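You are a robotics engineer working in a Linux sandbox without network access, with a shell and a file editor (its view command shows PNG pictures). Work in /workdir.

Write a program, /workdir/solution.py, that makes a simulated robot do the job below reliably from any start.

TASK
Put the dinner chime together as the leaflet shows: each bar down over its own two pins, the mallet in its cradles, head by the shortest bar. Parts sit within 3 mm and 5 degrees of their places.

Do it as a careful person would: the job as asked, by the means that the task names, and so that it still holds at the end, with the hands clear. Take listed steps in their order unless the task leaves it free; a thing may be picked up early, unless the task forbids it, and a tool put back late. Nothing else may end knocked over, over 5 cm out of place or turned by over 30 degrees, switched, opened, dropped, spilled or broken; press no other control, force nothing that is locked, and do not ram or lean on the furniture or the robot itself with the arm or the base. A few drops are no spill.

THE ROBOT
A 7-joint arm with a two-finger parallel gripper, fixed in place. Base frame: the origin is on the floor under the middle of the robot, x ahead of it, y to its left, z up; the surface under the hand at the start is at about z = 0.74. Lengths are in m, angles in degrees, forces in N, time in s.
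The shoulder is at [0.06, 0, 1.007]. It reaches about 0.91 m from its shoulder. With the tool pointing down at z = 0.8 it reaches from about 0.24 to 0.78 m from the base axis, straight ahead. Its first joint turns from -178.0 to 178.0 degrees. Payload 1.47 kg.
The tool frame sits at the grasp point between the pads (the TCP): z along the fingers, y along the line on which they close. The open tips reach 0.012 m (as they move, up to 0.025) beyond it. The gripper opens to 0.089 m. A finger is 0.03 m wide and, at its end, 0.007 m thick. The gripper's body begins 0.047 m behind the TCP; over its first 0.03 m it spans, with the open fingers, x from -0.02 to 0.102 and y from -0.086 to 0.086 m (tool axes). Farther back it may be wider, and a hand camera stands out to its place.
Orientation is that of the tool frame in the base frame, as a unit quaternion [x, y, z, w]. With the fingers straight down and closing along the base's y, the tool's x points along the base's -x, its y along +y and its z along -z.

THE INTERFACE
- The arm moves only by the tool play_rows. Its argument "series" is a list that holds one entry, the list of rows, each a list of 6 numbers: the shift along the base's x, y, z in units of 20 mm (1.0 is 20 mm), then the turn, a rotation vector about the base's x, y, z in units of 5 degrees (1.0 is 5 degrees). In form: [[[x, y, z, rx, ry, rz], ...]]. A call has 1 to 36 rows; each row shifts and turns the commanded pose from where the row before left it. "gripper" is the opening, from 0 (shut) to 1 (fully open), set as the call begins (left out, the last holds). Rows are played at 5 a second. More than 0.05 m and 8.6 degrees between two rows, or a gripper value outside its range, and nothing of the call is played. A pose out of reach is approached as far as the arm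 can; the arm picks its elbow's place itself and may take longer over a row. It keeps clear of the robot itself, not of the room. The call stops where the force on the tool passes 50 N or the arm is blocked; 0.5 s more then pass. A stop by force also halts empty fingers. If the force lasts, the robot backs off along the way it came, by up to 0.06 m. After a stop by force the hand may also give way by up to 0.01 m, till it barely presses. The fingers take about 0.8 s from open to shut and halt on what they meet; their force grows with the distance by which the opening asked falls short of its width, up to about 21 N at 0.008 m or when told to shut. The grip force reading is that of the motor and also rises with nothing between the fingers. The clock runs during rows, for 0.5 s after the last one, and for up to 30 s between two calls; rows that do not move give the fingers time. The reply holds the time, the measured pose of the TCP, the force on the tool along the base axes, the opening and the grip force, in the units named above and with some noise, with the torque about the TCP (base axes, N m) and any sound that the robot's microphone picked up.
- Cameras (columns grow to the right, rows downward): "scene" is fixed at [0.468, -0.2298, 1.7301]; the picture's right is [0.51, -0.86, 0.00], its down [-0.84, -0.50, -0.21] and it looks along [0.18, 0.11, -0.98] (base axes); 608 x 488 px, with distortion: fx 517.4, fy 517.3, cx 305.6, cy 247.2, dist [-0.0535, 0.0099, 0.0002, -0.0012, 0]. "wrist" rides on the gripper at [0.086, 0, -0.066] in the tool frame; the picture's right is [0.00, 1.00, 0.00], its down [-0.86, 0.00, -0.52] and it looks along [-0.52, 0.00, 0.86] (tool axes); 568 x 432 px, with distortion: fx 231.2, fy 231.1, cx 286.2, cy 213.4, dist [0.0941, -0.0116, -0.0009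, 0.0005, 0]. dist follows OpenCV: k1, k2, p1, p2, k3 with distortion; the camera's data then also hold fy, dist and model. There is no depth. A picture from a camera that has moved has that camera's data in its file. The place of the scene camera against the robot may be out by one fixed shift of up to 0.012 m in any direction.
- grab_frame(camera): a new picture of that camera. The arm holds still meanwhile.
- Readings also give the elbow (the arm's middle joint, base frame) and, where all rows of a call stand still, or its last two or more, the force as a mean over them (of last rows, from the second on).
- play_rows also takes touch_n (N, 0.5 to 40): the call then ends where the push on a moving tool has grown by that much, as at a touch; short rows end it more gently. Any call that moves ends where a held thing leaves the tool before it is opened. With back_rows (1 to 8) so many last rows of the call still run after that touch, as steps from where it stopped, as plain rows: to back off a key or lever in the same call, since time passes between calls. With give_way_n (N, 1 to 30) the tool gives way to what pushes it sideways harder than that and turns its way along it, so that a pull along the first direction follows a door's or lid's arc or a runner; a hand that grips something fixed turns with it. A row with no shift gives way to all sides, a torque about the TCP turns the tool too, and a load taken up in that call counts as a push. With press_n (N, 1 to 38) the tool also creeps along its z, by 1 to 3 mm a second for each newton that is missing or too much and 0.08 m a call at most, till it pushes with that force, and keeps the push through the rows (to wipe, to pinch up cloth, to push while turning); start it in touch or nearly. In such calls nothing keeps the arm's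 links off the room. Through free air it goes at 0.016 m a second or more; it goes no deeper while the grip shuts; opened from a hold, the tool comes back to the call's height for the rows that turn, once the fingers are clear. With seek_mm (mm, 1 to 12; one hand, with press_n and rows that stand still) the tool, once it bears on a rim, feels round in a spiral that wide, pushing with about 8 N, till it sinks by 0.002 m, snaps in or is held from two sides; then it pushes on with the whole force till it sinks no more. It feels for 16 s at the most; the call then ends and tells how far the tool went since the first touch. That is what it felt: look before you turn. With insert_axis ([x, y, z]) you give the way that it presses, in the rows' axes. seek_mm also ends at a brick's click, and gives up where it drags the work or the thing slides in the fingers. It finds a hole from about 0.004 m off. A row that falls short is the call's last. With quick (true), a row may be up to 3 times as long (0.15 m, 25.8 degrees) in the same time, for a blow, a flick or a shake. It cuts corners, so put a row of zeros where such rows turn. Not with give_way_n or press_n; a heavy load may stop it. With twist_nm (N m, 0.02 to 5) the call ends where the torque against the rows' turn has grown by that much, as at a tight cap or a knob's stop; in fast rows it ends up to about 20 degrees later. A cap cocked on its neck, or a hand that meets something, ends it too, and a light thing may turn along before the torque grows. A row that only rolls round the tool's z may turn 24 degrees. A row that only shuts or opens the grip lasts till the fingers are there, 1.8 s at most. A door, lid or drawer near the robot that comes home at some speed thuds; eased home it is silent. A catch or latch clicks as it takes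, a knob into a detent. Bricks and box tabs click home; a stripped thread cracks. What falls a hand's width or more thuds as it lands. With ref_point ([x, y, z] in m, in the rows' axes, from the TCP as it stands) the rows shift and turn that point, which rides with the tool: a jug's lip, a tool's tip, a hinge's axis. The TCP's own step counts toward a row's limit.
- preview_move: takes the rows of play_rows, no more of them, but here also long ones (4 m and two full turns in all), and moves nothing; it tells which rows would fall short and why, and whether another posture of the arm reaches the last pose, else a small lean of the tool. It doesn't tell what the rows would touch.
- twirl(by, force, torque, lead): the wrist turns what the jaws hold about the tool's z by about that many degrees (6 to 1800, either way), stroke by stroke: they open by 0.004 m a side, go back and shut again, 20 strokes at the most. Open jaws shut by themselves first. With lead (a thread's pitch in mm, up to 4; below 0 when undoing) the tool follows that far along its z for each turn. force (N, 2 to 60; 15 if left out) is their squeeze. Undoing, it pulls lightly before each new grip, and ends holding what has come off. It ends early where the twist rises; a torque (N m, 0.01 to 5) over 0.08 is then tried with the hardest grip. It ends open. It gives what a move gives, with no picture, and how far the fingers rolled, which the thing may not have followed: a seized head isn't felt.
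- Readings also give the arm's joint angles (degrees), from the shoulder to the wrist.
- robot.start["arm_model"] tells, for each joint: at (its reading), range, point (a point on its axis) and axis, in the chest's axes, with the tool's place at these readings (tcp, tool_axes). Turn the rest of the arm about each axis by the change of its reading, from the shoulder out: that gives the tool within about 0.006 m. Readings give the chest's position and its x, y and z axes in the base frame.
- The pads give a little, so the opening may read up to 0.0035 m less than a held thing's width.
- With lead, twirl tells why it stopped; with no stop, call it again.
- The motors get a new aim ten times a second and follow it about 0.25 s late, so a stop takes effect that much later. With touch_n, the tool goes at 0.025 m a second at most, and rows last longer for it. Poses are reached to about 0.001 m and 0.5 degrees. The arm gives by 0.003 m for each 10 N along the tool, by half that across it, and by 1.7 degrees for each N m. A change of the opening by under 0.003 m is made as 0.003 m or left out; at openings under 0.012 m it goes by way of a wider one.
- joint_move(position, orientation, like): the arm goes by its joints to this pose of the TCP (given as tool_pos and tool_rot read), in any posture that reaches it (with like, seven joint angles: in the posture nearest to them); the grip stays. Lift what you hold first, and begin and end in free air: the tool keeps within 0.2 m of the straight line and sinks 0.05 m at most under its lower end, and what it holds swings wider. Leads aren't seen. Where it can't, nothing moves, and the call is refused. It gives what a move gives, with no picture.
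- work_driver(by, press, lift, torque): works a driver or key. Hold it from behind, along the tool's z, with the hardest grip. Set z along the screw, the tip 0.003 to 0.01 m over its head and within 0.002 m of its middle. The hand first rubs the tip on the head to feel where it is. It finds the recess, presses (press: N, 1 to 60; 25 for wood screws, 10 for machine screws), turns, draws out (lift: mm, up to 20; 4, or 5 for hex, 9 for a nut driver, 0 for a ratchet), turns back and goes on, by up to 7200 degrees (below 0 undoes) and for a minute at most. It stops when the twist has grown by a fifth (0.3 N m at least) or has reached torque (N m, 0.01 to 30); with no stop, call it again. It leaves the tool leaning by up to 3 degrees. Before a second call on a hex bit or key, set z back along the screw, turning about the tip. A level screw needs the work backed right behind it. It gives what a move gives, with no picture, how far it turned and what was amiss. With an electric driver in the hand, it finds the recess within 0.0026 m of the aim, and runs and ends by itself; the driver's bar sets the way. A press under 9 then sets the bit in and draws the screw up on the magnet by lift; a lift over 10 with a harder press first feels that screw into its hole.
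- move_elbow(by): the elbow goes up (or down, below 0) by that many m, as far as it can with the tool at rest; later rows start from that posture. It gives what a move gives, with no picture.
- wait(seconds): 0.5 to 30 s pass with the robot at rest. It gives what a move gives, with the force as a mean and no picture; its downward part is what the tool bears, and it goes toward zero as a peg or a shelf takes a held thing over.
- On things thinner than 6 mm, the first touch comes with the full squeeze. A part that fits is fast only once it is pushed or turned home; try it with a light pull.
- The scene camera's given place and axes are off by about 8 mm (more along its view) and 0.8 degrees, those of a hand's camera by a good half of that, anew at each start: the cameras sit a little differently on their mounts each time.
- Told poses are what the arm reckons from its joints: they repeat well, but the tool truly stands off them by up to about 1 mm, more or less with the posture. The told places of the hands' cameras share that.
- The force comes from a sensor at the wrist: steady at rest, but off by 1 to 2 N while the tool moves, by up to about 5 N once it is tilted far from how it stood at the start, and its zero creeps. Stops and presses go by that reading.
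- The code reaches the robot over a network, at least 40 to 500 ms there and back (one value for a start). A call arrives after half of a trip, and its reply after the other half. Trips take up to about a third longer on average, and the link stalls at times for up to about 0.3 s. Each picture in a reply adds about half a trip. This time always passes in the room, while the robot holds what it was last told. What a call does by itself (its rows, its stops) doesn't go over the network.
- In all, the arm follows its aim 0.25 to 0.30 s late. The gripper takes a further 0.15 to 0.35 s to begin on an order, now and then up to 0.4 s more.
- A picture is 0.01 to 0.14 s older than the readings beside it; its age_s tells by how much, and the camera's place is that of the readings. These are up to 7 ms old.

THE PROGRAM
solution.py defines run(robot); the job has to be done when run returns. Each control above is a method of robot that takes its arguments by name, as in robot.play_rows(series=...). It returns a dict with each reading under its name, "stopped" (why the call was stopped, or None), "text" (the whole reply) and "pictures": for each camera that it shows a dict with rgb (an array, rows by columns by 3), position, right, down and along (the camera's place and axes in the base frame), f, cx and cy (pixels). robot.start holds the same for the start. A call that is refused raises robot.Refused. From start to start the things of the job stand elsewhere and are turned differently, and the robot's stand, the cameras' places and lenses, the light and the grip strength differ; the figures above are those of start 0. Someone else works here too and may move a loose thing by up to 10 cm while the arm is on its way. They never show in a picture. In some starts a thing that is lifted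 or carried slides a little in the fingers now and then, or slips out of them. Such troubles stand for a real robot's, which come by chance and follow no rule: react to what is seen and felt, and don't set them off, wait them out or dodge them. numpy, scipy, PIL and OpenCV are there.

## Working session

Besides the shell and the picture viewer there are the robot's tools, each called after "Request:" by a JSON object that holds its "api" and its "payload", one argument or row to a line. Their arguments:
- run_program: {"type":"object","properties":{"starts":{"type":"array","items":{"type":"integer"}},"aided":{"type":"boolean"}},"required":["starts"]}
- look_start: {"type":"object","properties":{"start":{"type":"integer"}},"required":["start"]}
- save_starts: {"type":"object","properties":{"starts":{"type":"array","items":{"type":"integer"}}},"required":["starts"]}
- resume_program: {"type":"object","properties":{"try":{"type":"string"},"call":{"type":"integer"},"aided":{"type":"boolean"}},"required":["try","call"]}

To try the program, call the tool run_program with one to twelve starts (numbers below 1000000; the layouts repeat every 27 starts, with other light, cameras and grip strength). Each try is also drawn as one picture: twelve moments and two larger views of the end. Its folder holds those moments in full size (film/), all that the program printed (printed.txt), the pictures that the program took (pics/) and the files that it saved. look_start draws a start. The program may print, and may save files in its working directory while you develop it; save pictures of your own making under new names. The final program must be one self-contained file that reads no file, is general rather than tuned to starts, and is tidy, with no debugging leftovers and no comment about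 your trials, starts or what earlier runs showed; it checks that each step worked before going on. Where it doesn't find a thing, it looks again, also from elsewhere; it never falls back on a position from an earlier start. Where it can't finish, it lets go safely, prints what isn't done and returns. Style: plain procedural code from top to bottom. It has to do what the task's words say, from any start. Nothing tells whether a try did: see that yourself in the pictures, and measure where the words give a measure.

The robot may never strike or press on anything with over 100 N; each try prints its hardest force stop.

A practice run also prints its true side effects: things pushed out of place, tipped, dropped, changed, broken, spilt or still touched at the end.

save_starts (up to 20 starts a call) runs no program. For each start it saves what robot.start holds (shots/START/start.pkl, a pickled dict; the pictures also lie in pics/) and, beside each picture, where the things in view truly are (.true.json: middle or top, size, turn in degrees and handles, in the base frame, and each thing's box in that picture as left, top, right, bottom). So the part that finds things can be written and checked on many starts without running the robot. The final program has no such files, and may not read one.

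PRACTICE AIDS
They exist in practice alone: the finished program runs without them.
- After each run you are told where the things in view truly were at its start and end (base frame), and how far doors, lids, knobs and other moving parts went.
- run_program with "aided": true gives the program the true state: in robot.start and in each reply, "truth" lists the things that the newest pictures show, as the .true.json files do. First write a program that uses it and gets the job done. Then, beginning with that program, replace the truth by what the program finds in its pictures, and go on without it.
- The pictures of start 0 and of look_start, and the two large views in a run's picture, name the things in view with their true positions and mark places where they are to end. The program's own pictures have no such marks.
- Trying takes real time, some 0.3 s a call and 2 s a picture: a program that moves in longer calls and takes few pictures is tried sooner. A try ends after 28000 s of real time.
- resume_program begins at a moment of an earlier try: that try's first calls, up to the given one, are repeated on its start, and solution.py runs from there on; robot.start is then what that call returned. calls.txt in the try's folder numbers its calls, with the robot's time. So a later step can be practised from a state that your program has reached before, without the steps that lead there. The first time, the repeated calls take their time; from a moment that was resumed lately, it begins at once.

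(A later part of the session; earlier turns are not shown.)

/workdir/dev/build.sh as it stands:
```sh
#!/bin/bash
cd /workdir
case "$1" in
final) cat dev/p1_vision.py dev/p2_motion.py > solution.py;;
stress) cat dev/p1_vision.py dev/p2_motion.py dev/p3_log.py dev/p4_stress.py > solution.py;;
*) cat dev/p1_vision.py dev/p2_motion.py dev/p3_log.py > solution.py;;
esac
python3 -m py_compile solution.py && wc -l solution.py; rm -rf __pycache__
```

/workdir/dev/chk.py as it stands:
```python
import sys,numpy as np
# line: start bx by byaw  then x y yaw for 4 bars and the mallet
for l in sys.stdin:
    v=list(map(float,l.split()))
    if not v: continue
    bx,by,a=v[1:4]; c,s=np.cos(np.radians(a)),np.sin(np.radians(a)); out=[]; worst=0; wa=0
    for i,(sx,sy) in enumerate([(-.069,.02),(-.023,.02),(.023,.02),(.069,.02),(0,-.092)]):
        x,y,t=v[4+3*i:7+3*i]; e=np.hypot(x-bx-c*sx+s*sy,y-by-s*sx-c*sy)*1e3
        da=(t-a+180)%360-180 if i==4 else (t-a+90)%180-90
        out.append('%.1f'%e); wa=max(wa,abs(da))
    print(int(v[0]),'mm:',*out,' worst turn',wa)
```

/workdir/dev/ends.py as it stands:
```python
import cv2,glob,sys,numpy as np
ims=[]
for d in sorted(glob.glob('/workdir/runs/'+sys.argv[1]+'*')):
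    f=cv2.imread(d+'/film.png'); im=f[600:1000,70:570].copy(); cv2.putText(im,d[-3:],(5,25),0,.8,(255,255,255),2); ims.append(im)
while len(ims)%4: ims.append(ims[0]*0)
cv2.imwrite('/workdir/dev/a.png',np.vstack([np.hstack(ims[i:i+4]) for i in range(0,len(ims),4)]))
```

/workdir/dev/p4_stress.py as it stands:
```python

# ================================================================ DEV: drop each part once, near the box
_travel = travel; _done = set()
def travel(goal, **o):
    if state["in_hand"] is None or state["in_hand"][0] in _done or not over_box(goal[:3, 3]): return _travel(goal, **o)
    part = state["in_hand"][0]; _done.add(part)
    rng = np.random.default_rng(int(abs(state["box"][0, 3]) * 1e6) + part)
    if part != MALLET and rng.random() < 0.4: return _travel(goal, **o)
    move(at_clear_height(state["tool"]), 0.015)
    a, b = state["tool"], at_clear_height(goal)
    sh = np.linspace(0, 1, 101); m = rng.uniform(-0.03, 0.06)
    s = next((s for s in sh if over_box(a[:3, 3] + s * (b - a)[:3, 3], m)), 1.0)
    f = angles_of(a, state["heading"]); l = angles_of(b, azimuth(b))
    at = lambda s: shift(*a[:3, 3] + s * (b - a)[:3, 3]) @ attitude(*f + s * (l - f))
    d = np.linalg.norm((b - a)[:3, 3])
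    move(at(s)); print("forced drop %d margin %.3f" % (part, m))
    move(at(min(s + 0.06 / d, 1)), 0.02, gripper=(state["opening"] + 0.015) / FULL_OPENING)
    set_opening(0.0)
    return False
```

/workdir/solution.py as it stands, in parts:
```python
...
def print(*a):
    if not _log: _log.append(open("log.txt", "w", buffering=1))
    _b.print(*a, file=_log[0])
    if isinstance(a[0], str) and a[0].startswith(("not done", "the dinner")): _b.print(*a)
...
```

```bash
cd /workdir; dev/build.sh final; awk 'length>120{print FILENAME": "FNR}' solution.py; python3 -m pyflakes solution.py 2>&1 | head; grep -n -i -E "truth|pickle|open\(|imwrite|trial|start [0-9]|debug" solution.py; python3 - <<E
import ast,re
src=open('solution.py').read(); t=ast.parse(src)
names=[n.name for n in t.body if isinstance(n,ast.FunctionDef)]
for n in t.body:
    if isinstance(n,ast.Assign):
        for x in ast.walk(n.targets[0]):
            if isinstance(x,ast.Name): names.append(x.id)
print('unused:',[n for n in names if len(re.findall(r'\b'+n+r'\b',src))<2])
E
diff dev/final_021.py solution.py; cp solution.py dev/final_028.py
```

```text
1171 solution.py
python3.13: No module named pyflakes
377:        values = settle(lambda trial: np.concatenate(all_misses(trial)), values, spreads, tolerance)
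unused: ['run']
24c24
< STRIPS_X, REST_CRADLES_X = 0.040, 0.048
---
> STRIPS_X, STRIPS_TOP, REST_CRADLES_X = 0.040, 0.012, 0.048
669c669,672
<     """If the arm has wound itself up, give it its natural posture back, high above the table."""
---
>     """If the arm has wound itself up, give it its natural posture back, high above the table.
> 
>     The told pose of the tool is off by an amount that depends on the posture, so all measuring is done in this one.
>     """
722a726
>         relax_arm()
799a804,812
> def laid_flat(view, bar, pose):
>     """A picture tells heights only roughly, so a bar that seems to lie on the table or a rest is fitted just there."""
>     for z in state["table"] + np.array([0, STRIPS_TOP]) + BAR_THICK / 2:
>         if abs(pose[2, 3] - z) < 0.0045 and abs(pose[2, 0]) < 0.05 and abs(pose[2, 1]) < 0.14:
>             flat = shift(*at_height(view, pose[:3, 3], z)) @ turn("z", bearing(pose[:3, 0]))
>             return fit(view, flat, part_outline(bar), [0.002, 0.002, 1e-4, 1e-4, 1e-4, 0.02], (3, 2))[0]
>     return pose
> 
> 
804c817,819
<     return pose if share > 0.62 else None
---
>     if share <= 0.62:
>         return None
>     return pose if part == MALLET else laid_flat(view, part, pose)
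```

```bash
cd /workdir; sed -i 's/lambda trial: np.concatenate(all_misses(trial))/lambda guess: np.concatenate(all_misses(guess))/' dev/p1_vision.py; dev/build.sh final; cp solution.py dev/final_028.py; grep -c trial solution.py
```

```text
1171 solution.py
0
```

Request:
{"api": "run_program", "payload": {
  "starts": [400,401,402,403,404,405,406,407,408,409,410,411],
  "aided": false
}}

```text
start 400: the program ran to its end; ended at 236 s after 134 calls; force stops 0; side effects: none; picture: runs/028_start400/film.png
truly, at the start (base frame, m): dinner chime box middle [0.671, -0.265, 0.772], turned -86.0 degrees; longest chime bar middle [0.737, -0.545, 0.756], turned -98.0 degrees; long chime bar middle [0.663, -0.082, 0.756], turned -109.0 degrees; short chime bar middle [0.747, -0.476, 0.756], turned -98.0 degrees; shortest chime bar middle [0.686, -0.016, 0.756], turned -109.0 degrees; chime mallet middle [0.435, -0.519, 0.75], turned -68.0 degrees; left bar rest middle [0.675, -0.049, 0.746], turned -109.0 degrees
truly, at the end (base frame, m): dinner chime box middle [0.671, -0.265, 0.772], turned -86.0 degrees; longest chime bar middle [0.686, -0.194, 0.794], turned -85.0 degrees; long chime bar middle [0.69, -0.241, 0.794], turned -86.0 degrees; short chime bar middle [0.693, -0.287, 0.794], turned -86.0 degrees; shortest chime bar middle [0.696, -0.333, 0.794], turned -86.0 degrees; chime mallet middle [0.58, -0.271, 0.8], turned -86.0 degrees
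the dinner chime is together

start 401: the program ran to its end; ended at 331 s after 172 calls; force stops 0; side effects: none; picture: runs/028_start401/film.png
truly, at the start (base frame, m): dinner chime box middle [0.65, -0.211, 0.772], turned -91.0 degrees; longest chime bar middle [0.751, -0.476, 0.756], turned -57.0 degrees; long chime bar middle [0.685, -0.04, 0.756], turned -92.0 degrees; short chime bar middle [0.713, -0.417, 0.756], turned -57.0 degrees; shortest chime bar middle [0.687, 0.03, 0.756], turned -92.0 degrees; chime mallet middle [0.406, -0.326, 0.75], turned -106.0 degrees
truly, at the end (base frame, m): dinner chime box middle [0.65, -0.211, 0.772], turned -91.0 degrees; longest chime bar middle [0.671, -0.141, 0.794], turned -91.0 degrees; long chime bar middle [0.671, -0.187, 0.794], turned -91.0 degrees; short chime bar middle [0.67, -0.234, 0.794], turned -91.0 degrees; shortest chime bar middle [0.669, -0.28, 0.794], turned -91.0 degrees; chime mallet middle [0.558, -0.209, 0.8], turned -91.0 degrees
the long bar slipped out of the fingers
the dinner chime is together

start 402: the program ran to its end; ended at 267 s after 150 calls; force stops 0; side effects: none; picture: runs/028_start402/film.png
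truly, at the start (base frame, m): dinner chime box middle [0.594, -0.183, 0.772], turned 7.0 degrees; longest chime bar middle [0.64, -0.43, 0.756], turned -90.0 degrees; long chime bar middle [0.502, 0.022, 0.756], turned -75.0 degrees; short chime bar middle [0.64, -0.36, 0.756], turned -90.0 degrees; shortest chime bar middle [0.484, 0.09, 0.756], turned -75.0 degrees; chime mallet middle [0.586, -0.604, 0.75], turned 118.0 degrees; left bar rest middle [0.493, 0.056, 0.746], turned -75.0 degrees
truly, at the end (base frame, m): dinner chime box middle [0.594, -0.183, 0.772], turned 7.0 degrees; longest chime bar middle [0.524, -0.171, 0.794], turned -173.0 degrees; long chime bar middle [0.568, -0.166, 0.794], turned -173.0 degrees; short chime bar middle [0.615, -0.161, 0.794], turned -173.0 degrees; shortest chime bar middle [0.661, -0.154, 0.794], turned -173.0 degrees; chime mallet middle [0.604, -0.275, 0.8], turned 7.0 degrees; left bar rest middle [0.493, 0.056, 0.746], turned -75.0 degrees
the dinner chime is together

start 403: the program ran to its end; ended at 254 s after 133 calls; force stops 0; side effects: none; picture: runs/028_start403/film.png
truly, at the start (base frame, m): dinner chime box middle [0.604, -0.187, 0.772], turned -83.0 degrees; longest chime bar middle [0.646, -0.469, 0.756], turned -99.0 degrees; long chime bar middle [0.654, 0.046, 0.756], turned -90.0 degrees; short chime bar middle [0.658, -0.399, 0.756], turned -99.0 degrees; shortest chime bar middle [0.654, 0.116, 0.756], turned -90.0 degrees; chime mallet middle [0.378, -0.434, 0.75], turned 135.0 degrees; left bar rest middle [0.654, 0.081, 0.746], turned -90.0 degrees
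truly, at the end (base frame, m): dinner chime box middle [0.604, -0.187, 0.772], turned -83.0 degrees; longest chime bar middle [0.616, -0.115, 0.794], turned -83.0 degrees; long chime bar middle [0.622, -0.162, 0.794], turned -83.0 degrees; short chime bar middle [0.628, -0.207, 0.794], turned -83.0 degrees; shortest chime bar middle [0.633, -0.253, 0.794], turned -83.0 degrees; chime mallet middle [0.512, -0.197, 0.8], turned -83.0 degrees
the dinner chime is together

start 404: the program ran to its end; ended at 299 s after 174 calls; force stops 0; side effects: none; picture: runs/028_start404/film.png
truly, at the start (base frame, m): dinner chime box middle [0.617, -0.172, 0.772], turned -86.0 degrees; longest chime bar middle [0.642, -0.453, 0.756], turned -52.0 degrees; long chime bar middle [0.68, 0.031, 0.756], turned -65.0 degrees; short chime bar middle [0.599, -0.398, 0.756], turned -52.0 degrees; shortest chime bar middle [0.65, 0.095, 0.756], turned -65.0 degrees; chime mallet middle [0.54, -0.514, 0.763], turned -52.0 degrees; left bar rest middle [0.665, 0.063, 0.746], turned -65.0 degrees
truly, at the end (base frame, m): dinner chime box middle [0.617, -0.172, 0.772], turned -87.0 degrees; longest chime bar middle [0.633, -0.101, 0.794], turned -87.0 degrees; long chime bar middle [0.636, -0.147, 0.794], turned -87.0 degrees; short chime bar middle [0.639, -0.193, 0.794], turned -87.0 degrees; shortest chime bar middle [0.642, -0.24, 0.794], turned -87.0 degrees; chime mallet middle [0.526, -0.177, 0.8], turned -87.0 degrees
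the longest bar slipped out of the fingers
the dinner chime is together

start 405: the program ran to its end; ended at 292 s after 169 calls; force stops 0; side effects: none; picture: runs/028_start405/film.png
truly, at the start (base frame, m): dinner chime box middle [0.637, -0.178, 0.772], turned -91.0 degrees; longest chime bar middle [0.697, -0.474, 0.756], turned -86.0 degrees; long chime bar middle [0.683, 0.009, 0.756], turned -111.0 degrees; short chime bar middle [0.692, -0.404, 0.756], turned -86.0 degrees; shortest chime bar middle [0.708, 0.075, 0.756], turned -111.0 degrees; chime mallet middle [0.439, -0.37, 0.75], turned 79.0 degrees; left bar rest middle [0.695, 0.042, 0.746], turned -111.0 degrees; right bar rest middle [0.649, -0.442, 0.754], turned -86.0 degrees
truly, at the end (base frame, m): dinner chime box middle [0.637, -0.178, 0.772], turned -91.0 degrees; longest chime bar middle [0.659, -0.11, 0.794], turned -91.0 degrees; long chime bar middle [0.658, -0.156, 0.794], turned -91.0 degrees; short chime bar middle [0.658, -0.201, 0.794], turned -91.0 degrees; shortest chime bar middle [0.656, -0.247, 0.794], turned -91.0 degrees; chime mallet middle [0.546, -0.177, 0.8], turned -91.0 degrees
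the mallet slipped out of the fingers
the dinner chime is together

start 406: the program ran to its end; ended at 230 s after 135 calls; force stops 0; side effects: none; picture: runs/028_start406/film.png
truly, at the start (base frame, m): dinner chime box middle [0.602, -0.194, 0.772], turned -93.0 degrees; longest chime bar middle [0.632, -0.468, 0.756], turned -100.0 degrees; long chime bar middle [0.667, 0.011, 0.756], turned -95.0 degrees; short chime bar middle [0.645, -0.399, 0.756], turned -100.0 degrees; shortest chime bar middle [0.673, 0.08, 0.756], turned -95.0 degrees; chime mallet middle [0.373, -0.378, 0.75], turned 73.0 degrees
truly, at the end (base frame, m): dinner chime box middle [0.602, -0.194, 0.772], turned -93.0 degrees; longest chime bar middle [0.626, -0.126, 0.794], turned -93.0 degrees; long chime bar middle [0.624, -0.173, 0.794], turned -93.0 degrees; short chime bar middle [0.622, -0.218, 0.794], turned -93.0 degrees; shortest chime bar middle [0.619, -0.264, 0.794], turned -93.0 degrees; chime mallet middle [0.51, -0.19, 0.8], turned -93.0 degrees
the dinner chime is together

start 407: the program ran to its end; ended at 213 s after 132 calls; force stops 0; side effects: none; picture: runs/028_start407/film.png
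truly, at the start (base frame, m): dinner chime box middle [0.715, -0.226, 0.772], turned -88.0 degrees; longest chime bar middle [0.683, -0.494, 0.756], turned -98.0 degrees; long chime bar middle [0.654, -0.045, 0.756], turned -100.0 degrees; short chime bar middle [0.693, -0.425, 0.756], turned -98.0 degrees; shortest chime bar middle [0.666, 0.024, 0.756], turned -100.0 degrees; chime mallet middle [0.568, -0.462, 0.763], turned -98.0 degrees
truly, at the end (base frame, m): dinner chime box middle [0.715, -0.226, 0.772], turned -88.0 degrees; longest chime bar middle [0.733, -0.155, 0.794], turned -88.0 degrees; long chime bar middle [0.735, -0.202, 0.794], turned -88.0 degrees; short chime bar middle [0.736, -0.248, 0.794], turned -88.0 degrees; shortest chime bar middle [0.738, -0.294, 0.794], turned -88.0 degrees; chime mallet middle [0.623, -0.228, 0.8], turned -88.0 degrees
the dinner chime is together

start 408: the program ran to its end; ended at 232 s after 137 calls; force stops 0; side effects: none; picture: runs/028_start408/film.png
truly, at the start (base frame, m): dinner chime box middle [0.651, -0.229, 0.772], turned -79.0 degrees; longest chime bar middle [0.627, -0.524, 0.756], turned -112.0 degrees; long chime bar middle [0.636, -0.037, 0.756], turned -80.0 degrees; short chime bar middle [0.653, -0.459, 0.756], turned -112.0 degrees; shortest chime bar middle [0.624, 0.032, 0.756], turned -80.0 degrees; chime mallet middle [0.523, -0.465, 0.763], turned -112.0 degrees; left bar rest middle [0.63, -0.002, 0.746], turned -80.0 degrees
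truly, at the end (base frame, m): dinner chime box middle [0.651, -0.229, 0.772], turned -79.0 degrees; longest chime bar middle [0.658, -0.157, 0.794], turned -79.0 degrees; long chime bar middle [0.667, -0.203, 0.794], turned -80.0 degrees; short chime bar middle [0.675, -0.247, 0.794], turned -80.0 degrees; shortest chime bar middle [0.683, -0.294, 0.794], turned -80.0 degrees; chime mallet middle [0.56, -0.246, 0.8], turned -79.0 degrees
the dinner chime is together

start 409: the program ran to its end; ended at 327 s after 193 calls; force stops 0; side effects: none; picture: runs/028_start409/film.png
truly, at the start (base frame, m): dinner chime box middle [0.603, -0.185, 0.772], turned -85.0 degrees; longest chime bar middle [0.702, -0.429, 0.756], turned -85.0 degrees; long chime bar middle [0.602, 0.035, 0.756], turned -119.0 degrees; short chime bar middle [0.696, -0.36, 0.756], turned -85.0 degrees; shortest chime bar middle [0.635, 0.097, 0.756], turned -119.0 degrees; chime mallet middle [0.583, -0.425, 0.763], turned -85.0 degrees
truly, at the end (base frame, m): dinner chime box middle [0.603, -0.185, 0.772], turned -85.0 degrees; longest chime bar middle [0.617, -0.114, 0.794], turned -85.0 degrees; long chime bar middle [0.621, -0.16, 0.794], turned -85.0 degrees; short chime bar middle [0.625, -0.206, 0.794], turned -85.0 degrees; shortest chime bar middle [0.629, -0.252, 0.794], turned 95.0 degrees; chime mallet middle [0.511, -0.193, 0.8], turned -85.0 degrees
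the shortest bar slipped out of the fingers
the shortest bar slipped out of the fingers
the fingers did not get down round the shortest bar
the dinner chime is together

start 410: the program ran to its end; ended at 271 s after 149 calls; force stops 0; side effects: none; picture: runs/028_start410/film.png
truly, at the start (base frame, m): dinner chime box middle [0.497, -0.173, 0.772], turned 177.0 degrees; longest chime bar middle [0.7, -0.462, 0.756], turned -82.0 degrees; long chime bar middle [0.652, 0.026, 0.756], turned -115.0 degrees; short chime bar middle [0.69, -0.393, 0.756], turned -82.0 degrees; shortest chime bar middle [0.682, 0.09, 0.756], turned -115.0 degrees; chime mallet middle [0.58, -0.464, 0.763], turned -82.0 degrees; left bar rest middle [0.667, 0.058, 0.746], turned -115.0 degrees
truly, at the end (base frame, m): dinner chime box middle [0.497, -0.173, 0.772], turned 177.0 degrees; longest chime bar middle [0.565, -0.197, 0.794], turned 177.0 degrees; long chime bar middle [0.52, -0.194, 0.794], turned 177.0 degrees; short chime bar middle [0.473, -0.192, 0.794], turned 177.0 degrees; shortest chime bar middle [0.428, -0.19, 0.794], turned 177.0 degrees; chime mallet middle [0.503, -0.081, 0.8], turned 177.0 degrees
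the dinner chime is together

start 411: the program ran to its end; ended at 238 s after 145 calls; force stops 0; side effects: none; picture: runs/028_start411/film.png
truly, at the start (base frame, m): dinner chime box middle [0.53, -0.321, 0.772], turned -90.0 degrees; longest chime bar middle [0.624, -0.598, 0.756], turned -107.0 degrees; long chime bar middle [0.499, -0.143, 0.756], turned -99.0 degrees; short chime bar middle [0.645, -0.531, 0.756], turned -107.0 degrees; shortest chime bar middle [0.51, -0.074, 0.756], turned -99.0 degrees; chime mallet middle [0.358, -0.553, 0.75], turned 97.0 degrees; left bar rest middle [0.505, -0.108, 0.746], turned -99.0 degrees
truly, at the end (base frame, m): dinner chime box middle [0.53, -0.321, 0.772], turned -90.0 degrees; longest chime bar middle [0.55, -0.252, 0.794], turned -90.0 degrees; long chime bar middle [0.55, -0.298, 0.794], turned -90.0 degrees; short chime bar middle [0.551, -0.343, 0.794], turned -90.0 degrees; shortest chime bar middle [0.55, -0.389, 0.794], turned -90.0 degrees; chime mallet middle [0.438, -0.322, 0.8], turned -90.0 degrees
the dinner chime is together
```

```bash
cd /workdir; python3 dev/chk.py <<E
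400 .671 -.265 -86 .686 -.194 -85 .69 -.241 -86 .693 -.287 -86 .696 -.333 -86 .58 -.271 -86
401 .65 -.211 -91 .671 -.141 -91 .671 -.187 -91 .67 -.234 -91 .669 -.28 -91 .558 -.209 -91
402 .594 -.183 7 .524 -.171 -173 .568 -.166 -173 .615 -.161 -173 .661 -.154 -173 .604 -.275 7
403 .604 -.187 -83 .616 -.115 -83 .622 -.162 -83 .628 -.207 -83 .633 -.253 -83 .512 -.197 -83
404 .617 -.172 -87 .633 -.101 -87 .636 -.147 -87 .639 -.193 -87 .642 -.24 -87 .526 -.177 -87
405 .637 -.178 -91 .659 -.11 -91 .658 -.156 -91 .658 -.201 -91 .656 -.247 -91 .546 -.177 -91
406 .602 -.194 -93 .626 -.126 -93 .624 -.173 -93 .622 -.218 -93 .619 -.264 -93 .51 -.19 -93
407 .715 -.226 -88 .733 -.155 -88 .735 -.202 -88 .736 -.248 -88 .738 -.294 -88 .623 -.228 -88
408 .651 -.229 -79 .658 -.157 -79 .667 -.203 -80 .675 -.247 -80 .683 -.294 -80 .56 -.246 -79
409 .603 -.185 -85 .617 -.114 -85 .621 -.16 -85 .625 -.206 -85 .629 -.252 95 .511 -.193 -85
410 .497 -.173 177 .565 -.197 177 .52 -.194 177 .473 -.192 177 .428 -.19 177 .503 -.081 177
411 .53 -.321 -90 .55 -.252 -90 .55 -.298 -90 .551 -.343 -90 .55 -.389 -90 .438 -.322 -90
E
python3 dev/ends.py 028_
```

```text
400 mm: 0.8 0.7 0.6 0.6 0.9  worst turn 1.0
401 mm: 1.4 1.5 0.5 0.4 0.4  worst turn 0
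402 mm: 1.1 0.7 0.9 1.2 1.4  worst turn 0
403 mm: 1.2 1.0 1.4 0.7 1.4  worst turn 0
404 mm: 1.1 1.0 1.2 1.4 0.9  worst turn 0
405 mm: 1.0 0.9 1.4 0.4 1.2  worst turn 0
406 mm: 0.4 1.2 1.2 0.6 0.8  worst turn 0
407 mm: 1.4 0.9 0.4 0.7 1.2  worst turn 0
408 mm: 0.7 0.9 0.8 1.3 0.9  worst turn 1.0
409 mm: 0.5 0.4 0.2 0.1 0.4  worst turn 0
410 mm: 0.4 1.1 0.2 1.1 1.2  worst turn 0
411 mm: 0.0 0.0 1.4 1.0 1.0  worst turn 0
```

View /workdir/dev/a.png

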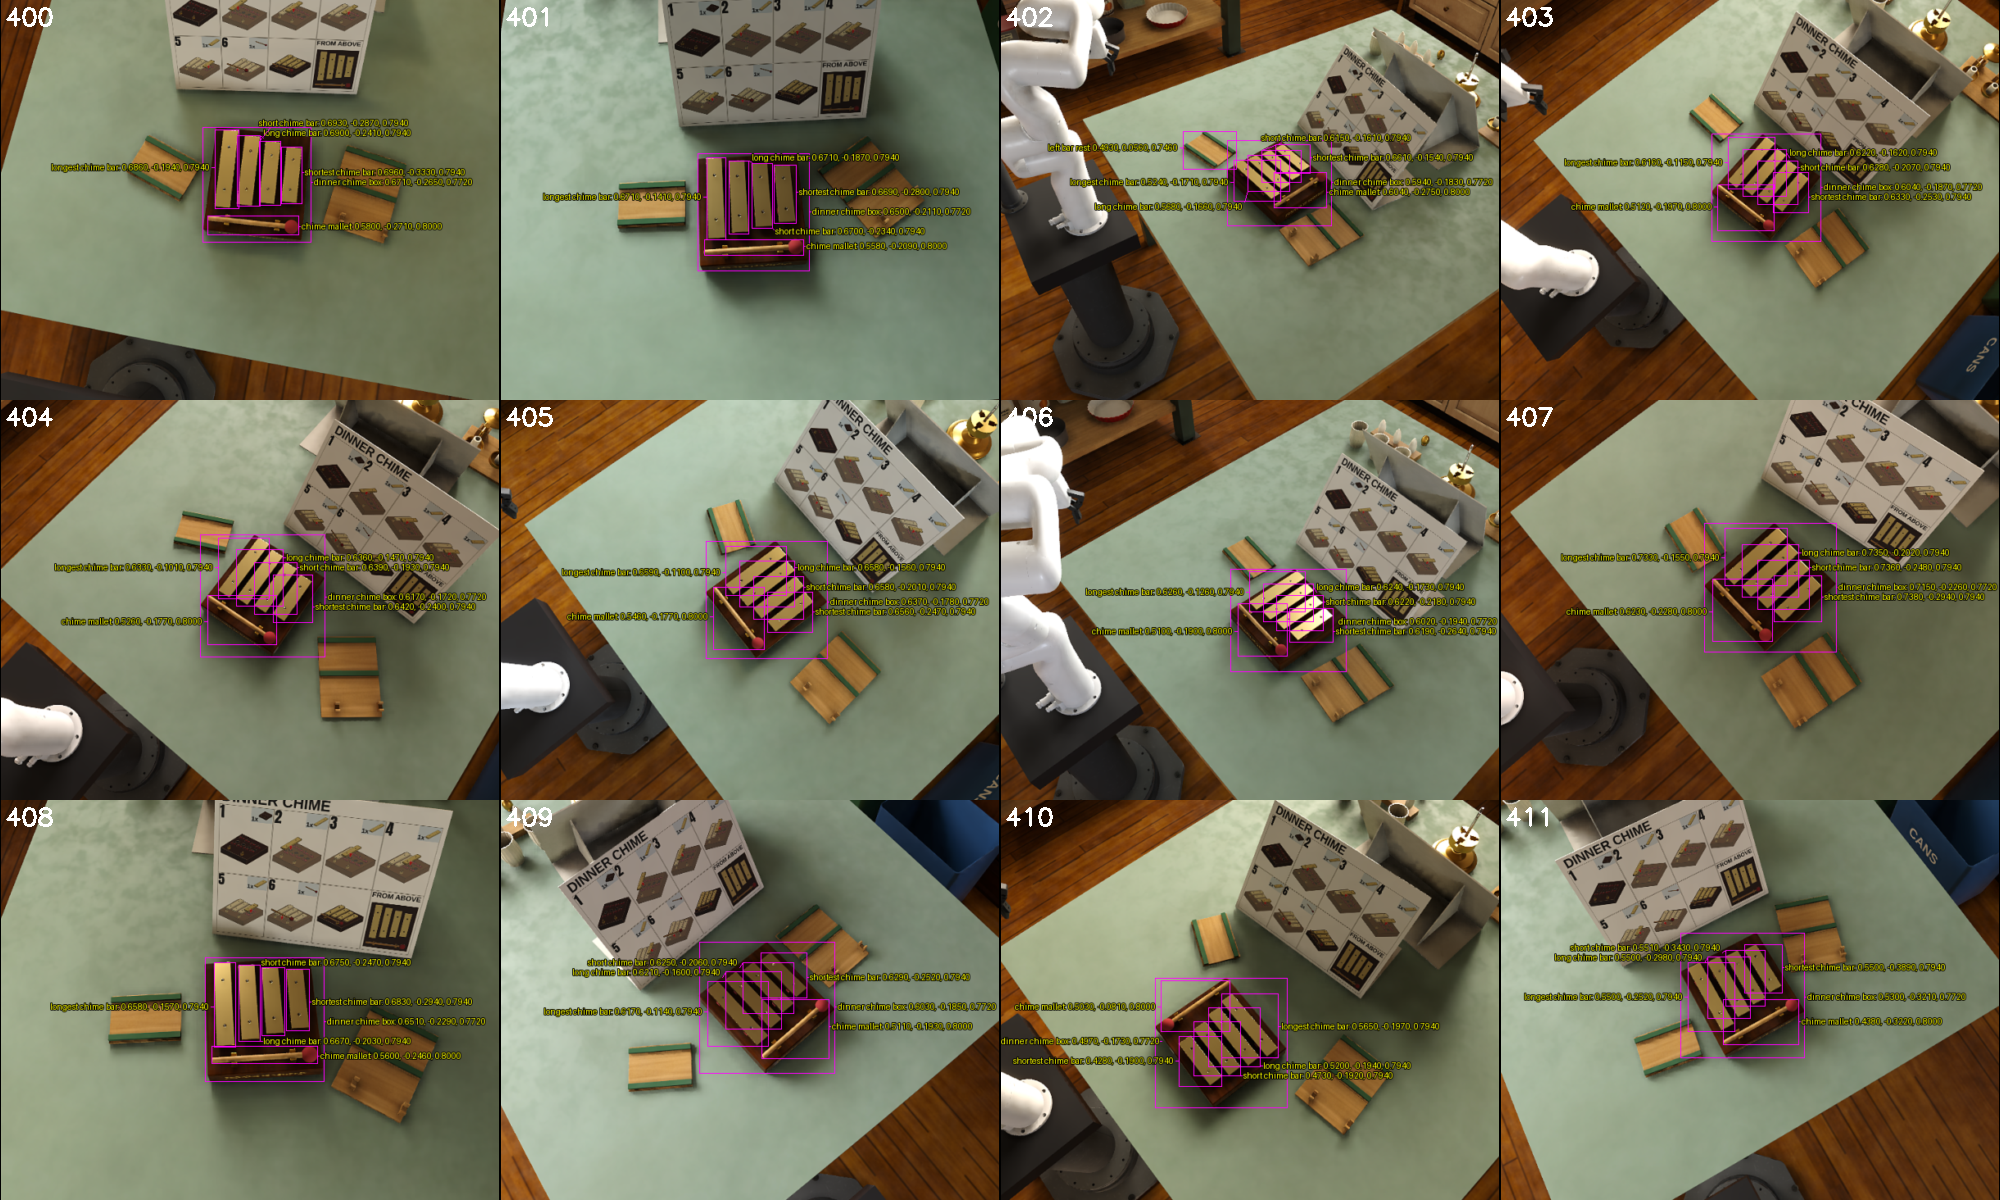

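Request:
{"api": "run_program", "payload": {
  "starts": [412,413,414,415,416,417,418,419,420,421,422,423],
  "aided": false
}}

```text
start 412: the program ran to its end; ended at 236 s after 133 calls; force stops 0; side effects: none; picture: runs/029_start412/film.png
truly, at the start (base frame, m): dinner chime box middle [0.656, -0.132, 0.772], turned -86.0 degrees; longest chime bar middle [0.755, -0.393, 0.756], turned -72.0 degrees; long chime bar middle [0.699, 0.045, 0.756], turned -73.0 degrees; short chime bar middle [0.733, -0.326, 0.756], turned -72.0 degrees; shortest chime bar middle [0.678, 0.112, 0.756], turned -73.0 degrees; chime mallet middle [0.445, -0.274, 0.75], turned 127.0 degrees; left bar rest middle [0.688, 0.078, 0.746], turned -73.0 degrees
truly, at the end (base frame, m): dinner chime box middle [0.656, -0.132, 0.772], turned -86.0 degrees; longest chime bar middle [0.671, -0.061, 0.794], turned -86.0 degrees; long chime bar middle [0.675, -0.106, 0.794], turned -86.0 degrees; short chime bar middle [0.679, -0.154, 0.794], turned -86.0 degrees; shortest chime bar middle [0.681, -0.199, 0.794], turned -86.0 degrees; chime mallet middle [0.565, -0.139, 0.8], turned -86.0 degrees
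the dinner chime is together

start 413: the program ran to its end; ended at 224 s after 135 calls; force stops 1, the hardest at 50 N; side effects: none; picture: runs/029_start413/film.png
truly, at the start (base frame, m): dinner chime box middle [0.564, -0.171, 0.772], turned -81.0 degrees; longest chime bar middle [0.577, -0.426, 0.756], turned -92.0 degrees; long chime bar middle [0.653, 0.038, 0.756], turned -126.0 degrees; short chime bar middle [0.58, -0.356, 0.756], turned -92.0 degrees; shortest chime bar middle [0.695, 0.094, 0.756], turned -126.0 degrees; chime mallet middle [0.46, -0.406, 0.763], turned -92.0 degrees; left bar rest middle [0.674, 0.066, 0.746], turned -126.0 degrees
truly, at the end (base frame, m): dinner chime box middle [0.564, -0.171, 0.772], turned -81.0 degrees; longest chime bar middle [0.574, -0.1, 0.794], turned -81.0 degrees; long chime bar middle [0.581, -0.145, 0.794], turned -82.0 degrees; short chime bar middle [0.588, -0.191, 0.794], turned -81.0 degrees; shortest chime bar middle [0.594, -0.236, 0.794], turned -81.0 degrees; chime mallet middle [0.473, -0.185, 0.8], turned -81.0 degrees
the dinner chime is together

start 414: the program ran to its end; ended at 213 s after 135 calls; force stops 0; side effects: none; picture: runs/029_start414/film.png
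truly, at the start (base frame, m): dinner chime box middle [0.657, -0.237, 0.772], turned -92.0 degrees; longest chime bar middle [0.54, -0.491, 0.756], turned -84.0 degrees; long chime bar middle [0.593, 0.001, 0.756], turned -100.0 degrees; short chime bar middle [0.533, -0.422, 0.756], turned -84.0 degrees; shortest chime bar middle [0.605, 0.07, 0.756], turned -100.0 degrees; chime mallet middle [0.42, -0.488, 0.763], turned -84.0 degrees; left bar rest middle [0.599, 0.035, 0.746], turned -100.0 degrees
truly, at the end (base frame, m): dinner chime box middle [0.657, -0.237, 0.772], turned -92.0 degrees; longest chime bar middle [0.681, -0.169, 0.794], turned -92.0 degrees; long chime bar middle [0.679, -0.214, 0.794], turned -92.0 degrees; short chime bar middle [0.677, -0.261, 0.794], turned -93.0 degrees; shortest chime bar middle [0.675, -0.307, 0.794], turned -93.0 degrees; chime mallet middle [0.565, -0.233, 0.8], turned -92.0 degrees
the dinner chime is together

start 415: the program ran to its end; ended at 270 s after 169 calls; force stops 0; side effects: none; picture: runs/029_start415/film.png
truly, at the start (base frame, m): dinner chime box middle [0.587, -0.182, 0.772], turned -94.0 degrees; longest chime bar middle [0.608, -0.453, 0.756], turned -67.0 degrees; long chime bar middle [0.649, 0.043, 0.756], turned -58.0 degrees; short chime bar middle [0.58, -0.389, 0.756], turned -67.0 degrees; shortest chime bar middle [0.613, 0.103, 0.756], turned -58.0 degrees; chime mallet middle [0.493, -0.486, 0.763], turned -67.0 degrees; left bar rest middle [0.631, 0.073, 0.746], turned -58.0 degrees
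truly, at the end (base frame, m): dinner chime box middle [0.587, -0.182, 0.772], turned -94.0 degrees; longest chime bar middle [0.612, -0.114, 0.794], turned -93.0 degrees; long chime bar middle [0.609, -0.16, 0.794], turned -94.0 degrees; short chime bar middle [0.606, -0.207, 0.794], turned -94.0 degrees; shortest chime bar middle [0.603, -0.253, 0.794], turned -94.0 degrees; chime mallet middle [0.496, -0.176, 0.8], turned -94.0 degrees
the short bar slipped out of the fingers
the shortest bar slipped out of the fingers
the dinner chime is together

start 416: the program ran to its end; ended at 242 s after 150 calls; force stops 0; side effects: none; picture: runs/029_start416/film.png
truly, at the start (base frame, m): dinner chime box middle [0.698, -0.171, 0.772], turned 83.0 degrees; longest chime bar middle [0.718, -0.446, 0.756], turned -79.0 degrees; long chime bar middle [0.664, 0.039, 0.756], turned -111.0 degrees; short chime bar middle [0.704, -0.377, 0.756], turned -79.0 degrees; shortest chime bar middle [0.689, 0.104, 0.756], turned -111.0 degrees; chime mallet middle [0.442, -0.486, 0.75], turned -105.0 degrees; left bar rest middle [0.676, 0.072, 0.746], turned -111.0 degrees
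truly, at the end (base frame, m): dinner chime box middle [0.698, -0.171, 0.772], turned 83.0 degrees; longest chime bar middle [0.67, -0.237, 0.794], turned -98.0 degrees; long chime bar middle [0.676, -0.192, 0.794], turned -97.0 degrees; short chime bar middle [0.682, -0.146, 0.794], turned -97.0 degrees; shortest chime bar middle [0.688, -0.1, 0.794], turned -98.0 degrees; chime mallet middle [0.79, -0.183, 0.8], turned 83.0 degrees
the dinner chime is together

start 417: the program ran to its end; ended at 290 s after 145 calls; force stops 0; side effects: none; picture: runs/029_start417/film.png
truly, at the start (base frame, m): dinner chime box middle [0.569, -0.333, 0.772], turned 90.0 degrees; longest chime bar middle [0.673, -0.608, 0.756], turned -79.0 degrees; long chime bar middle [0.484, -0.165, 0.756], turned -93.0 degrees; short chime bar middle [0.659, -0.54, 0.756], turned -79.0 degrees; shortest chime bar middle [0.488, -0.095, 0.756], turned -93.0 degrees; chime mallet middle [0.404, -0.603, 0.75], turned 67.0 degrees; left bar rest middle [0.486, -0.13, 0.746], turned -93.0 degrees
truly, at the end (base frame, m): dinner chime box middle [0.523, -0.353, 0.772], turned 91.0 degrees; longest chime bar middle [0.505, -0.423, 0.794], turned -89.0 degrees; long chime bar middle [0.504, -0.377, 0.794], turned -89.0 degrees; short chime bar middle [0.503, -0.331, 0.794], turned -89.0 degrees; shortest chime bar middle [0.502, -0.285, 0.794], turned -89.0 degrees; chime mallet middle [0.615, -0.351, 0.8], turned 91.0 degrees
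the dinner chime is together

start 418: the program ran to its end; ended at 247 s after 141 calls; force stops 0; side effects: none; picture: runs/029_start418/film.png
truly, at the start (base frame, m): dinner chime box middle [0.662, -0.231, 0.772], turned 0.0 degrees; longest chime bar middle [0.675, -0.478, 0.756], turned -92.0 degrees; long chime bar middle [0.588, -0.049, 0.756], turned -69.0 degrees; short chime bar middle [0.677, -0.408, 0.756], turned -92.0 degrees; shortest chime bar middle [0.563, 0.016, 0.756], turned -69.0 degrees; chime mallet middle [0.557, -0.459, 0.763], turned -92.0 degrees; left bar rest middle [0.575, -0.016, 0.746], turned -69.0 degrees
truly, at the end (base frame, m): dinner chime box middle [0.662, -0.231, 0.772], turned 0.0 degrees; longest chime bar middle [0.594, -0.212, 0.794], turned -180.0 degrees; long chime bar middle [0.638, -0.212, 0.794], turned -180.0 degrees; short chime bar middle [0.686, -0.212, 0.794], turned 180.0 degrees; shortest chime bar middle [0.732, -0.21, 0.794], turned -180.0 degrees; chime mallet middle [0.662, -0.323, 0.8], turned 0.0 degrees
the dinner chime is together

start 419: the program ran to its end; ended at 259 s after 141 calls; force stops 0; side effects: none; picture: runs/029_start419/film.png
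truly, at the start (base frame, m): dinner chime box middle [0.492, -0.166, 0.772], turned 90.0 degrees; longest chime bar middle [0.67, -0.458, 0.756], turned -114.0 degrees; long chime bar middle [0.709, -0.11, 0.756], turned -83.0 degrees; short chime bar middle [0.699, -0.395, 0.756], turned -114.0 degrees; shortest chime bar middle [0.7, -0.041, 0.756], turned -83.0 degrees; chime mallet middle [0.368, -0.391, 0.75], turned -66.0 degrees; right bar rest middle [0.643, -0.408, 0.754], turned -114.0 degrees; left bar rest middle [0.704, -0.075, 0.746], turned -83.0 degrees
truly, at the end (base frame, m): dinner chime box middle [0.492, -0.166, 0.772], turned 90.0 degrees; longest chime bar middle [0.473, -0.236, 0.794], turned -90.0 degrees; long chime bar middle [0.473, -0.189, 0.794], turned -90.0 degrees; short chime bar middle [0.473, -0.144, 0.794], turned -90.0 degrees; shortest chime bar middle [0.473, -0.097, 0.794], turned -90.0 degrees; chime mallet middle [0.585, -0.166, 0.8], turned 90.0 degrees
the dinner chime is together

start 420: the program ran to its end; ended at 230 s after 135 calls; force stops 0; side effects: none; picture: runs/029_start420/film.png
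truly, at the start (base frame, m): dinner chime box middle [0.612, -0.172, 0.772], turned -95.0 degrees; longest chime bar middle [0.741, -0.465, 0.756], turned -82.0 degrees; long chime bar middle [0.632, 0.034, 0.756], turned -61.0 degrees; short chime bar middle [0.732, -0.396, 0.756], turned -82.0 degrees; shortest chime bar middle [0.598, 0.095, 0.756], turned -61.0 degrees; chime mallet middle [0.377, -0.342, 0.75], turned -32.0 degrees; left bar rest middle [0.615, 0.065, 0.746], turned -61.0 degrees
truly, at the end (base frame, m): dinner chime box middle [0.612, -0.172, 0.772], turned -95.0 degrees; longest chime bar middle [0.639, -0.105, 0.794], turned -95.0 degrees; long chime bar middle [0.635, -0.151, 0.794], turned -95.0 degrees; short chime bar middle [0.631, -0.197, 0.794], turned -95.0 degrees; shortest chime bar middle [0.627, -0.243, 0.794], turned -95.0 degrees; chime mallet middle [0.521, -0.163, 0.8], turned -95.0 degrees
the dinner chime is together

start 421: the program ran to its end; ended at 258 s after 137 calls; force stops 0; side effects: none; picture: runs/029_start421/film.png
truly, at the start (base frame, m): dinner chime box middle [0.571, -0.234, 0.772], turned 83.0 degrees; longest chime bar middle [0.661, -0.513, 0.756], turned -105.0 degrees; long chime bar middle [0.563, -0.04, 0.756], turned -125.0 degrees; short chime bar middle [0.68, -0.446, 0.756], turned -105.0 degrees; shortest chime bar middle [0.603, 0.017, 0.756], turned -125.0 degrees; chime mallet middle [0.551, -0.467, 0.763], turned -105.0 degrees; left bar rest middle [0.583, -0.012, 0.746], turned -125.0 degrees
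truly, at the end (base frame, m): dinner chime box middle [0.571, -0.234, 0.772], turned 83.0 degrees; longest chime bar middle [0.544, -0.3, 0.794], turned -97.0 degrees; long chime bar middle [0.549, -0.255, 0.794], turned -97.0 degrees; short chime bar middle [0.555, -0.209, 0.794], turned -97.0 degrees; shortest chime bar middle [0.561, -0.162, 0.794], turned -97.0 degrees; chime mallet middle [0.663, -0.245, 0.8], turned 83.0 degrees
the dinner chime is together

start 422: the program ran to its end; ended at 239 s after 149 calls; force stops 0; side effects: none; picture: runs/029_start422/film.png
truly, at the start (base frame, m): dinner chime box middle [0.622, -0.268, 0.772], turned -86.0 degrees; longest chime bar middle [0.71, -0.517, 0.756], turned -93.0 degrees; long chime bar middle [0.662, -0.09, 0.756], turned -90.0 degrees; short chime bar middle [0.714, -0.447, 0.756], turned -93.0 degrees; shortest chime bar middle [0.662, -0.02, 0.756], turned -90.0 degrees; chime mallet middle [0.379, -0.604, 0.75], turned 23.0 degrees
truly, at the end (base frame, m): dinner chime box middle [0.622, -0.268, 0.772], turned -86.0 degrees; longest chime bar middle [0.637, -0.197, 0.794], turned -86.0 degrees; long chime bar middle [0.641, -0.244, 0.794], turned -86.0 degrees; short chime bar middle [0.644, -0.29, 0.794], turned -86.0 degrees; shortest chime bar middle [0.647, -0.335, 0.794], turned -86.0 degrees; chime mallet middle [0.53, -0.274, 0.8], turned -86.0 degrees
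the dinner chime is together

start 423: the program ran to its end; ended at 221 s after 133 calls; force stops 0; side effects: none; picture: runs/029_start423/film.png
truly, at the start (base frame, m): dinner chime box middle [0.639, -0.243, 0.772], turned -89.0 degrees; longest chime bar middle [0.655, -0.495, 0.756], turned -83.0 degrees; long chime bar middle [0.477, -0.064, 0.756], turned -104.0 degrees; short chime bar middle [0.647, -0.426, 0.756], turned -83.0 degrees; shortest chime bar middle [0.493, 0.004, 0.756], turned -104.0 degrees; chime mallet middle [0.44, -0.371, 0.75], turned -108.0 degrees; left bar rest middle [0.485, -0.03, 0.746], turned -104.0 degrees
truly, at the end (base frame, m): dinner chime box middle [0.639, -0.242, 0.772], turned -89.0 degrees; longest chime bar middle [0.658, -0.172, 0.794], turned -89.0 degrees; long chime bar middle [0.659, -0.22, 0.794], turned -89.0 degrees; short chime bar middle [0.659, -0.264, 0.794], turned -89.0 degrees; shortest chime bar middle [0.66, -0.311, 0.794], turned -90.0 degrees; chime mallet middle [0.547, -0.244, 0.8], turned -89.0 degrees
the dinner chime is together
```

Request:
{"api": "run_program", "payload": {
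  "starts": [424,425,426],
  "aided": false
}}

```text
start 424: the program ran to its end; ended at 258 s after 137 calls; force stops 0; side effects: none; picture: runs/030_start424/film.png
truly, at the start (base frame, m): dinner chime box middle [0.575, -0.274, 0.772], turned -84.0 degrees; longest chime bar middle [0.684, -0.541, 0.756], turned -77.0 degrees; long chime bar middle [0.611, -0.052, 0.756], turned -84.0 degrees; short chime bar middle [0.669, -0.473, 0.756], turned -77.0 degrees; shortest chime bar middle [0.604, 0.018, 0.756], turned -84.0 degrees; chime mallet middle [0.396, -0.491, 0.75], turned -39.0 degrees; left bar rest middle [0.608, -0.017, 0.746], turned -84.0 degrees
truly, at the end (base frame, m): dinner chime box middle [0.575, -0.274, 0.772], turned -84.0 degrees; longest chime bar middle [0.588, -0.203, 0.794], turned -84.0 degrees; long chime bar middle [0.594, -0.249, 0.794], turned -84.0 degrees; short chime bar middle [0.598, -0.295, 0.794], turned -84.0 degrees; shortest chime bar middle [0.603, -0.341, 0.794], turned -84.0 degrees; chime mallet middle [0.484, -0.283, 0.8], turned -84.0 degrees
the dinner chime is together

start 425: the program ran to its end; ended at 276 s after 163 calls; force stops 0; side effects: none; picture: runs/030_start425/film.png
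truly, at the start (base frame, m): dinner chime box middle [0.596, -0.181, 0.772], turned 80.0 degrees; longest chime bar middle [0.623, -0.442, 0.756], turned -74.0 degrees; long chime bar middle [0.705, 0.035, 0.756], turned -65.0 degrees; short chime bar middle [0.603, -0.375, 0.756], turned -74.0 degrees; shortest chime bar middle [0.675, 0.098, 0.756], turned -65.0 degrees; chime mallet middle [0.505, -0.461, 0.763], turned -74.0 degrees; right bar rest middle [0.57, -0.421, 0.754], turned -74.0 degrees
truly, at the end (base frame, m): dinner chime box middle [0.596, -0.181, 0.772], turned 80.0 degrees; longest chime bar middle [0.565, -0.245, 0.794], turned -100.0 degrees; long chime bar middle [0.573, -0.2, 0.794], turned -100.0 degrees; short chime bar middle [0.581, -0.155, 0.794], turned -100.0 degrees; shortest chime bar middle [0.589, -0.11, 0.794], turned -100.0 degrees; chime mallet middle [0.687, -0.197, 0.8], turned 80.0 degrees
the mallet slipped out of the fingers
the dinner chime is together

start 426: the program ran to its end; ended at 235 s after 139 calls; force stops 0; side effects: none; picture: runs/030_start426/film.png
truly, at the start (base frame, m): dinner chime box middle [0.598, -0.215, 0.772], turned -95.0 degrees; longest chime bar middle [0.724, -0.468, 0.756], turned -62.0 degrees; long chime bar middle [0.636, -0.027, 0.756], turned -55.0 degrees; short chime bar middle [0.691, -0.406, 0.756], turned -62.0 degrees; shortest chime bar middle [0.596, 0.031, 0.756], turned -55.0 degrees; chime mallet middle [0.317, -0.43, 0.75], turned -15.0 degrees; left bar rest middle [0.616, 0.002, 0.746], turned -55.0 degrees
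truly, at the end (base frame, m): dinner chime box middle [0.598, -0.215, 0.772], turned -95.0 degrees; longest chime bar middle [0.624, -0.147, 0.794], turned -95.0 degrees; long chime bar middle [0.62, -0.193, 0.794], turned -95.0 degrees; short chime bar middle [0.616, -0.239, 0.794], turned -95.0 degrees; shortest chime bar middle [0.613, -0.286, 0.794], turned -95.0 degrees; chime mallet middle [0.507, -0.206, 0.8], turned -94.0 degrees
the dinner chime is together
```

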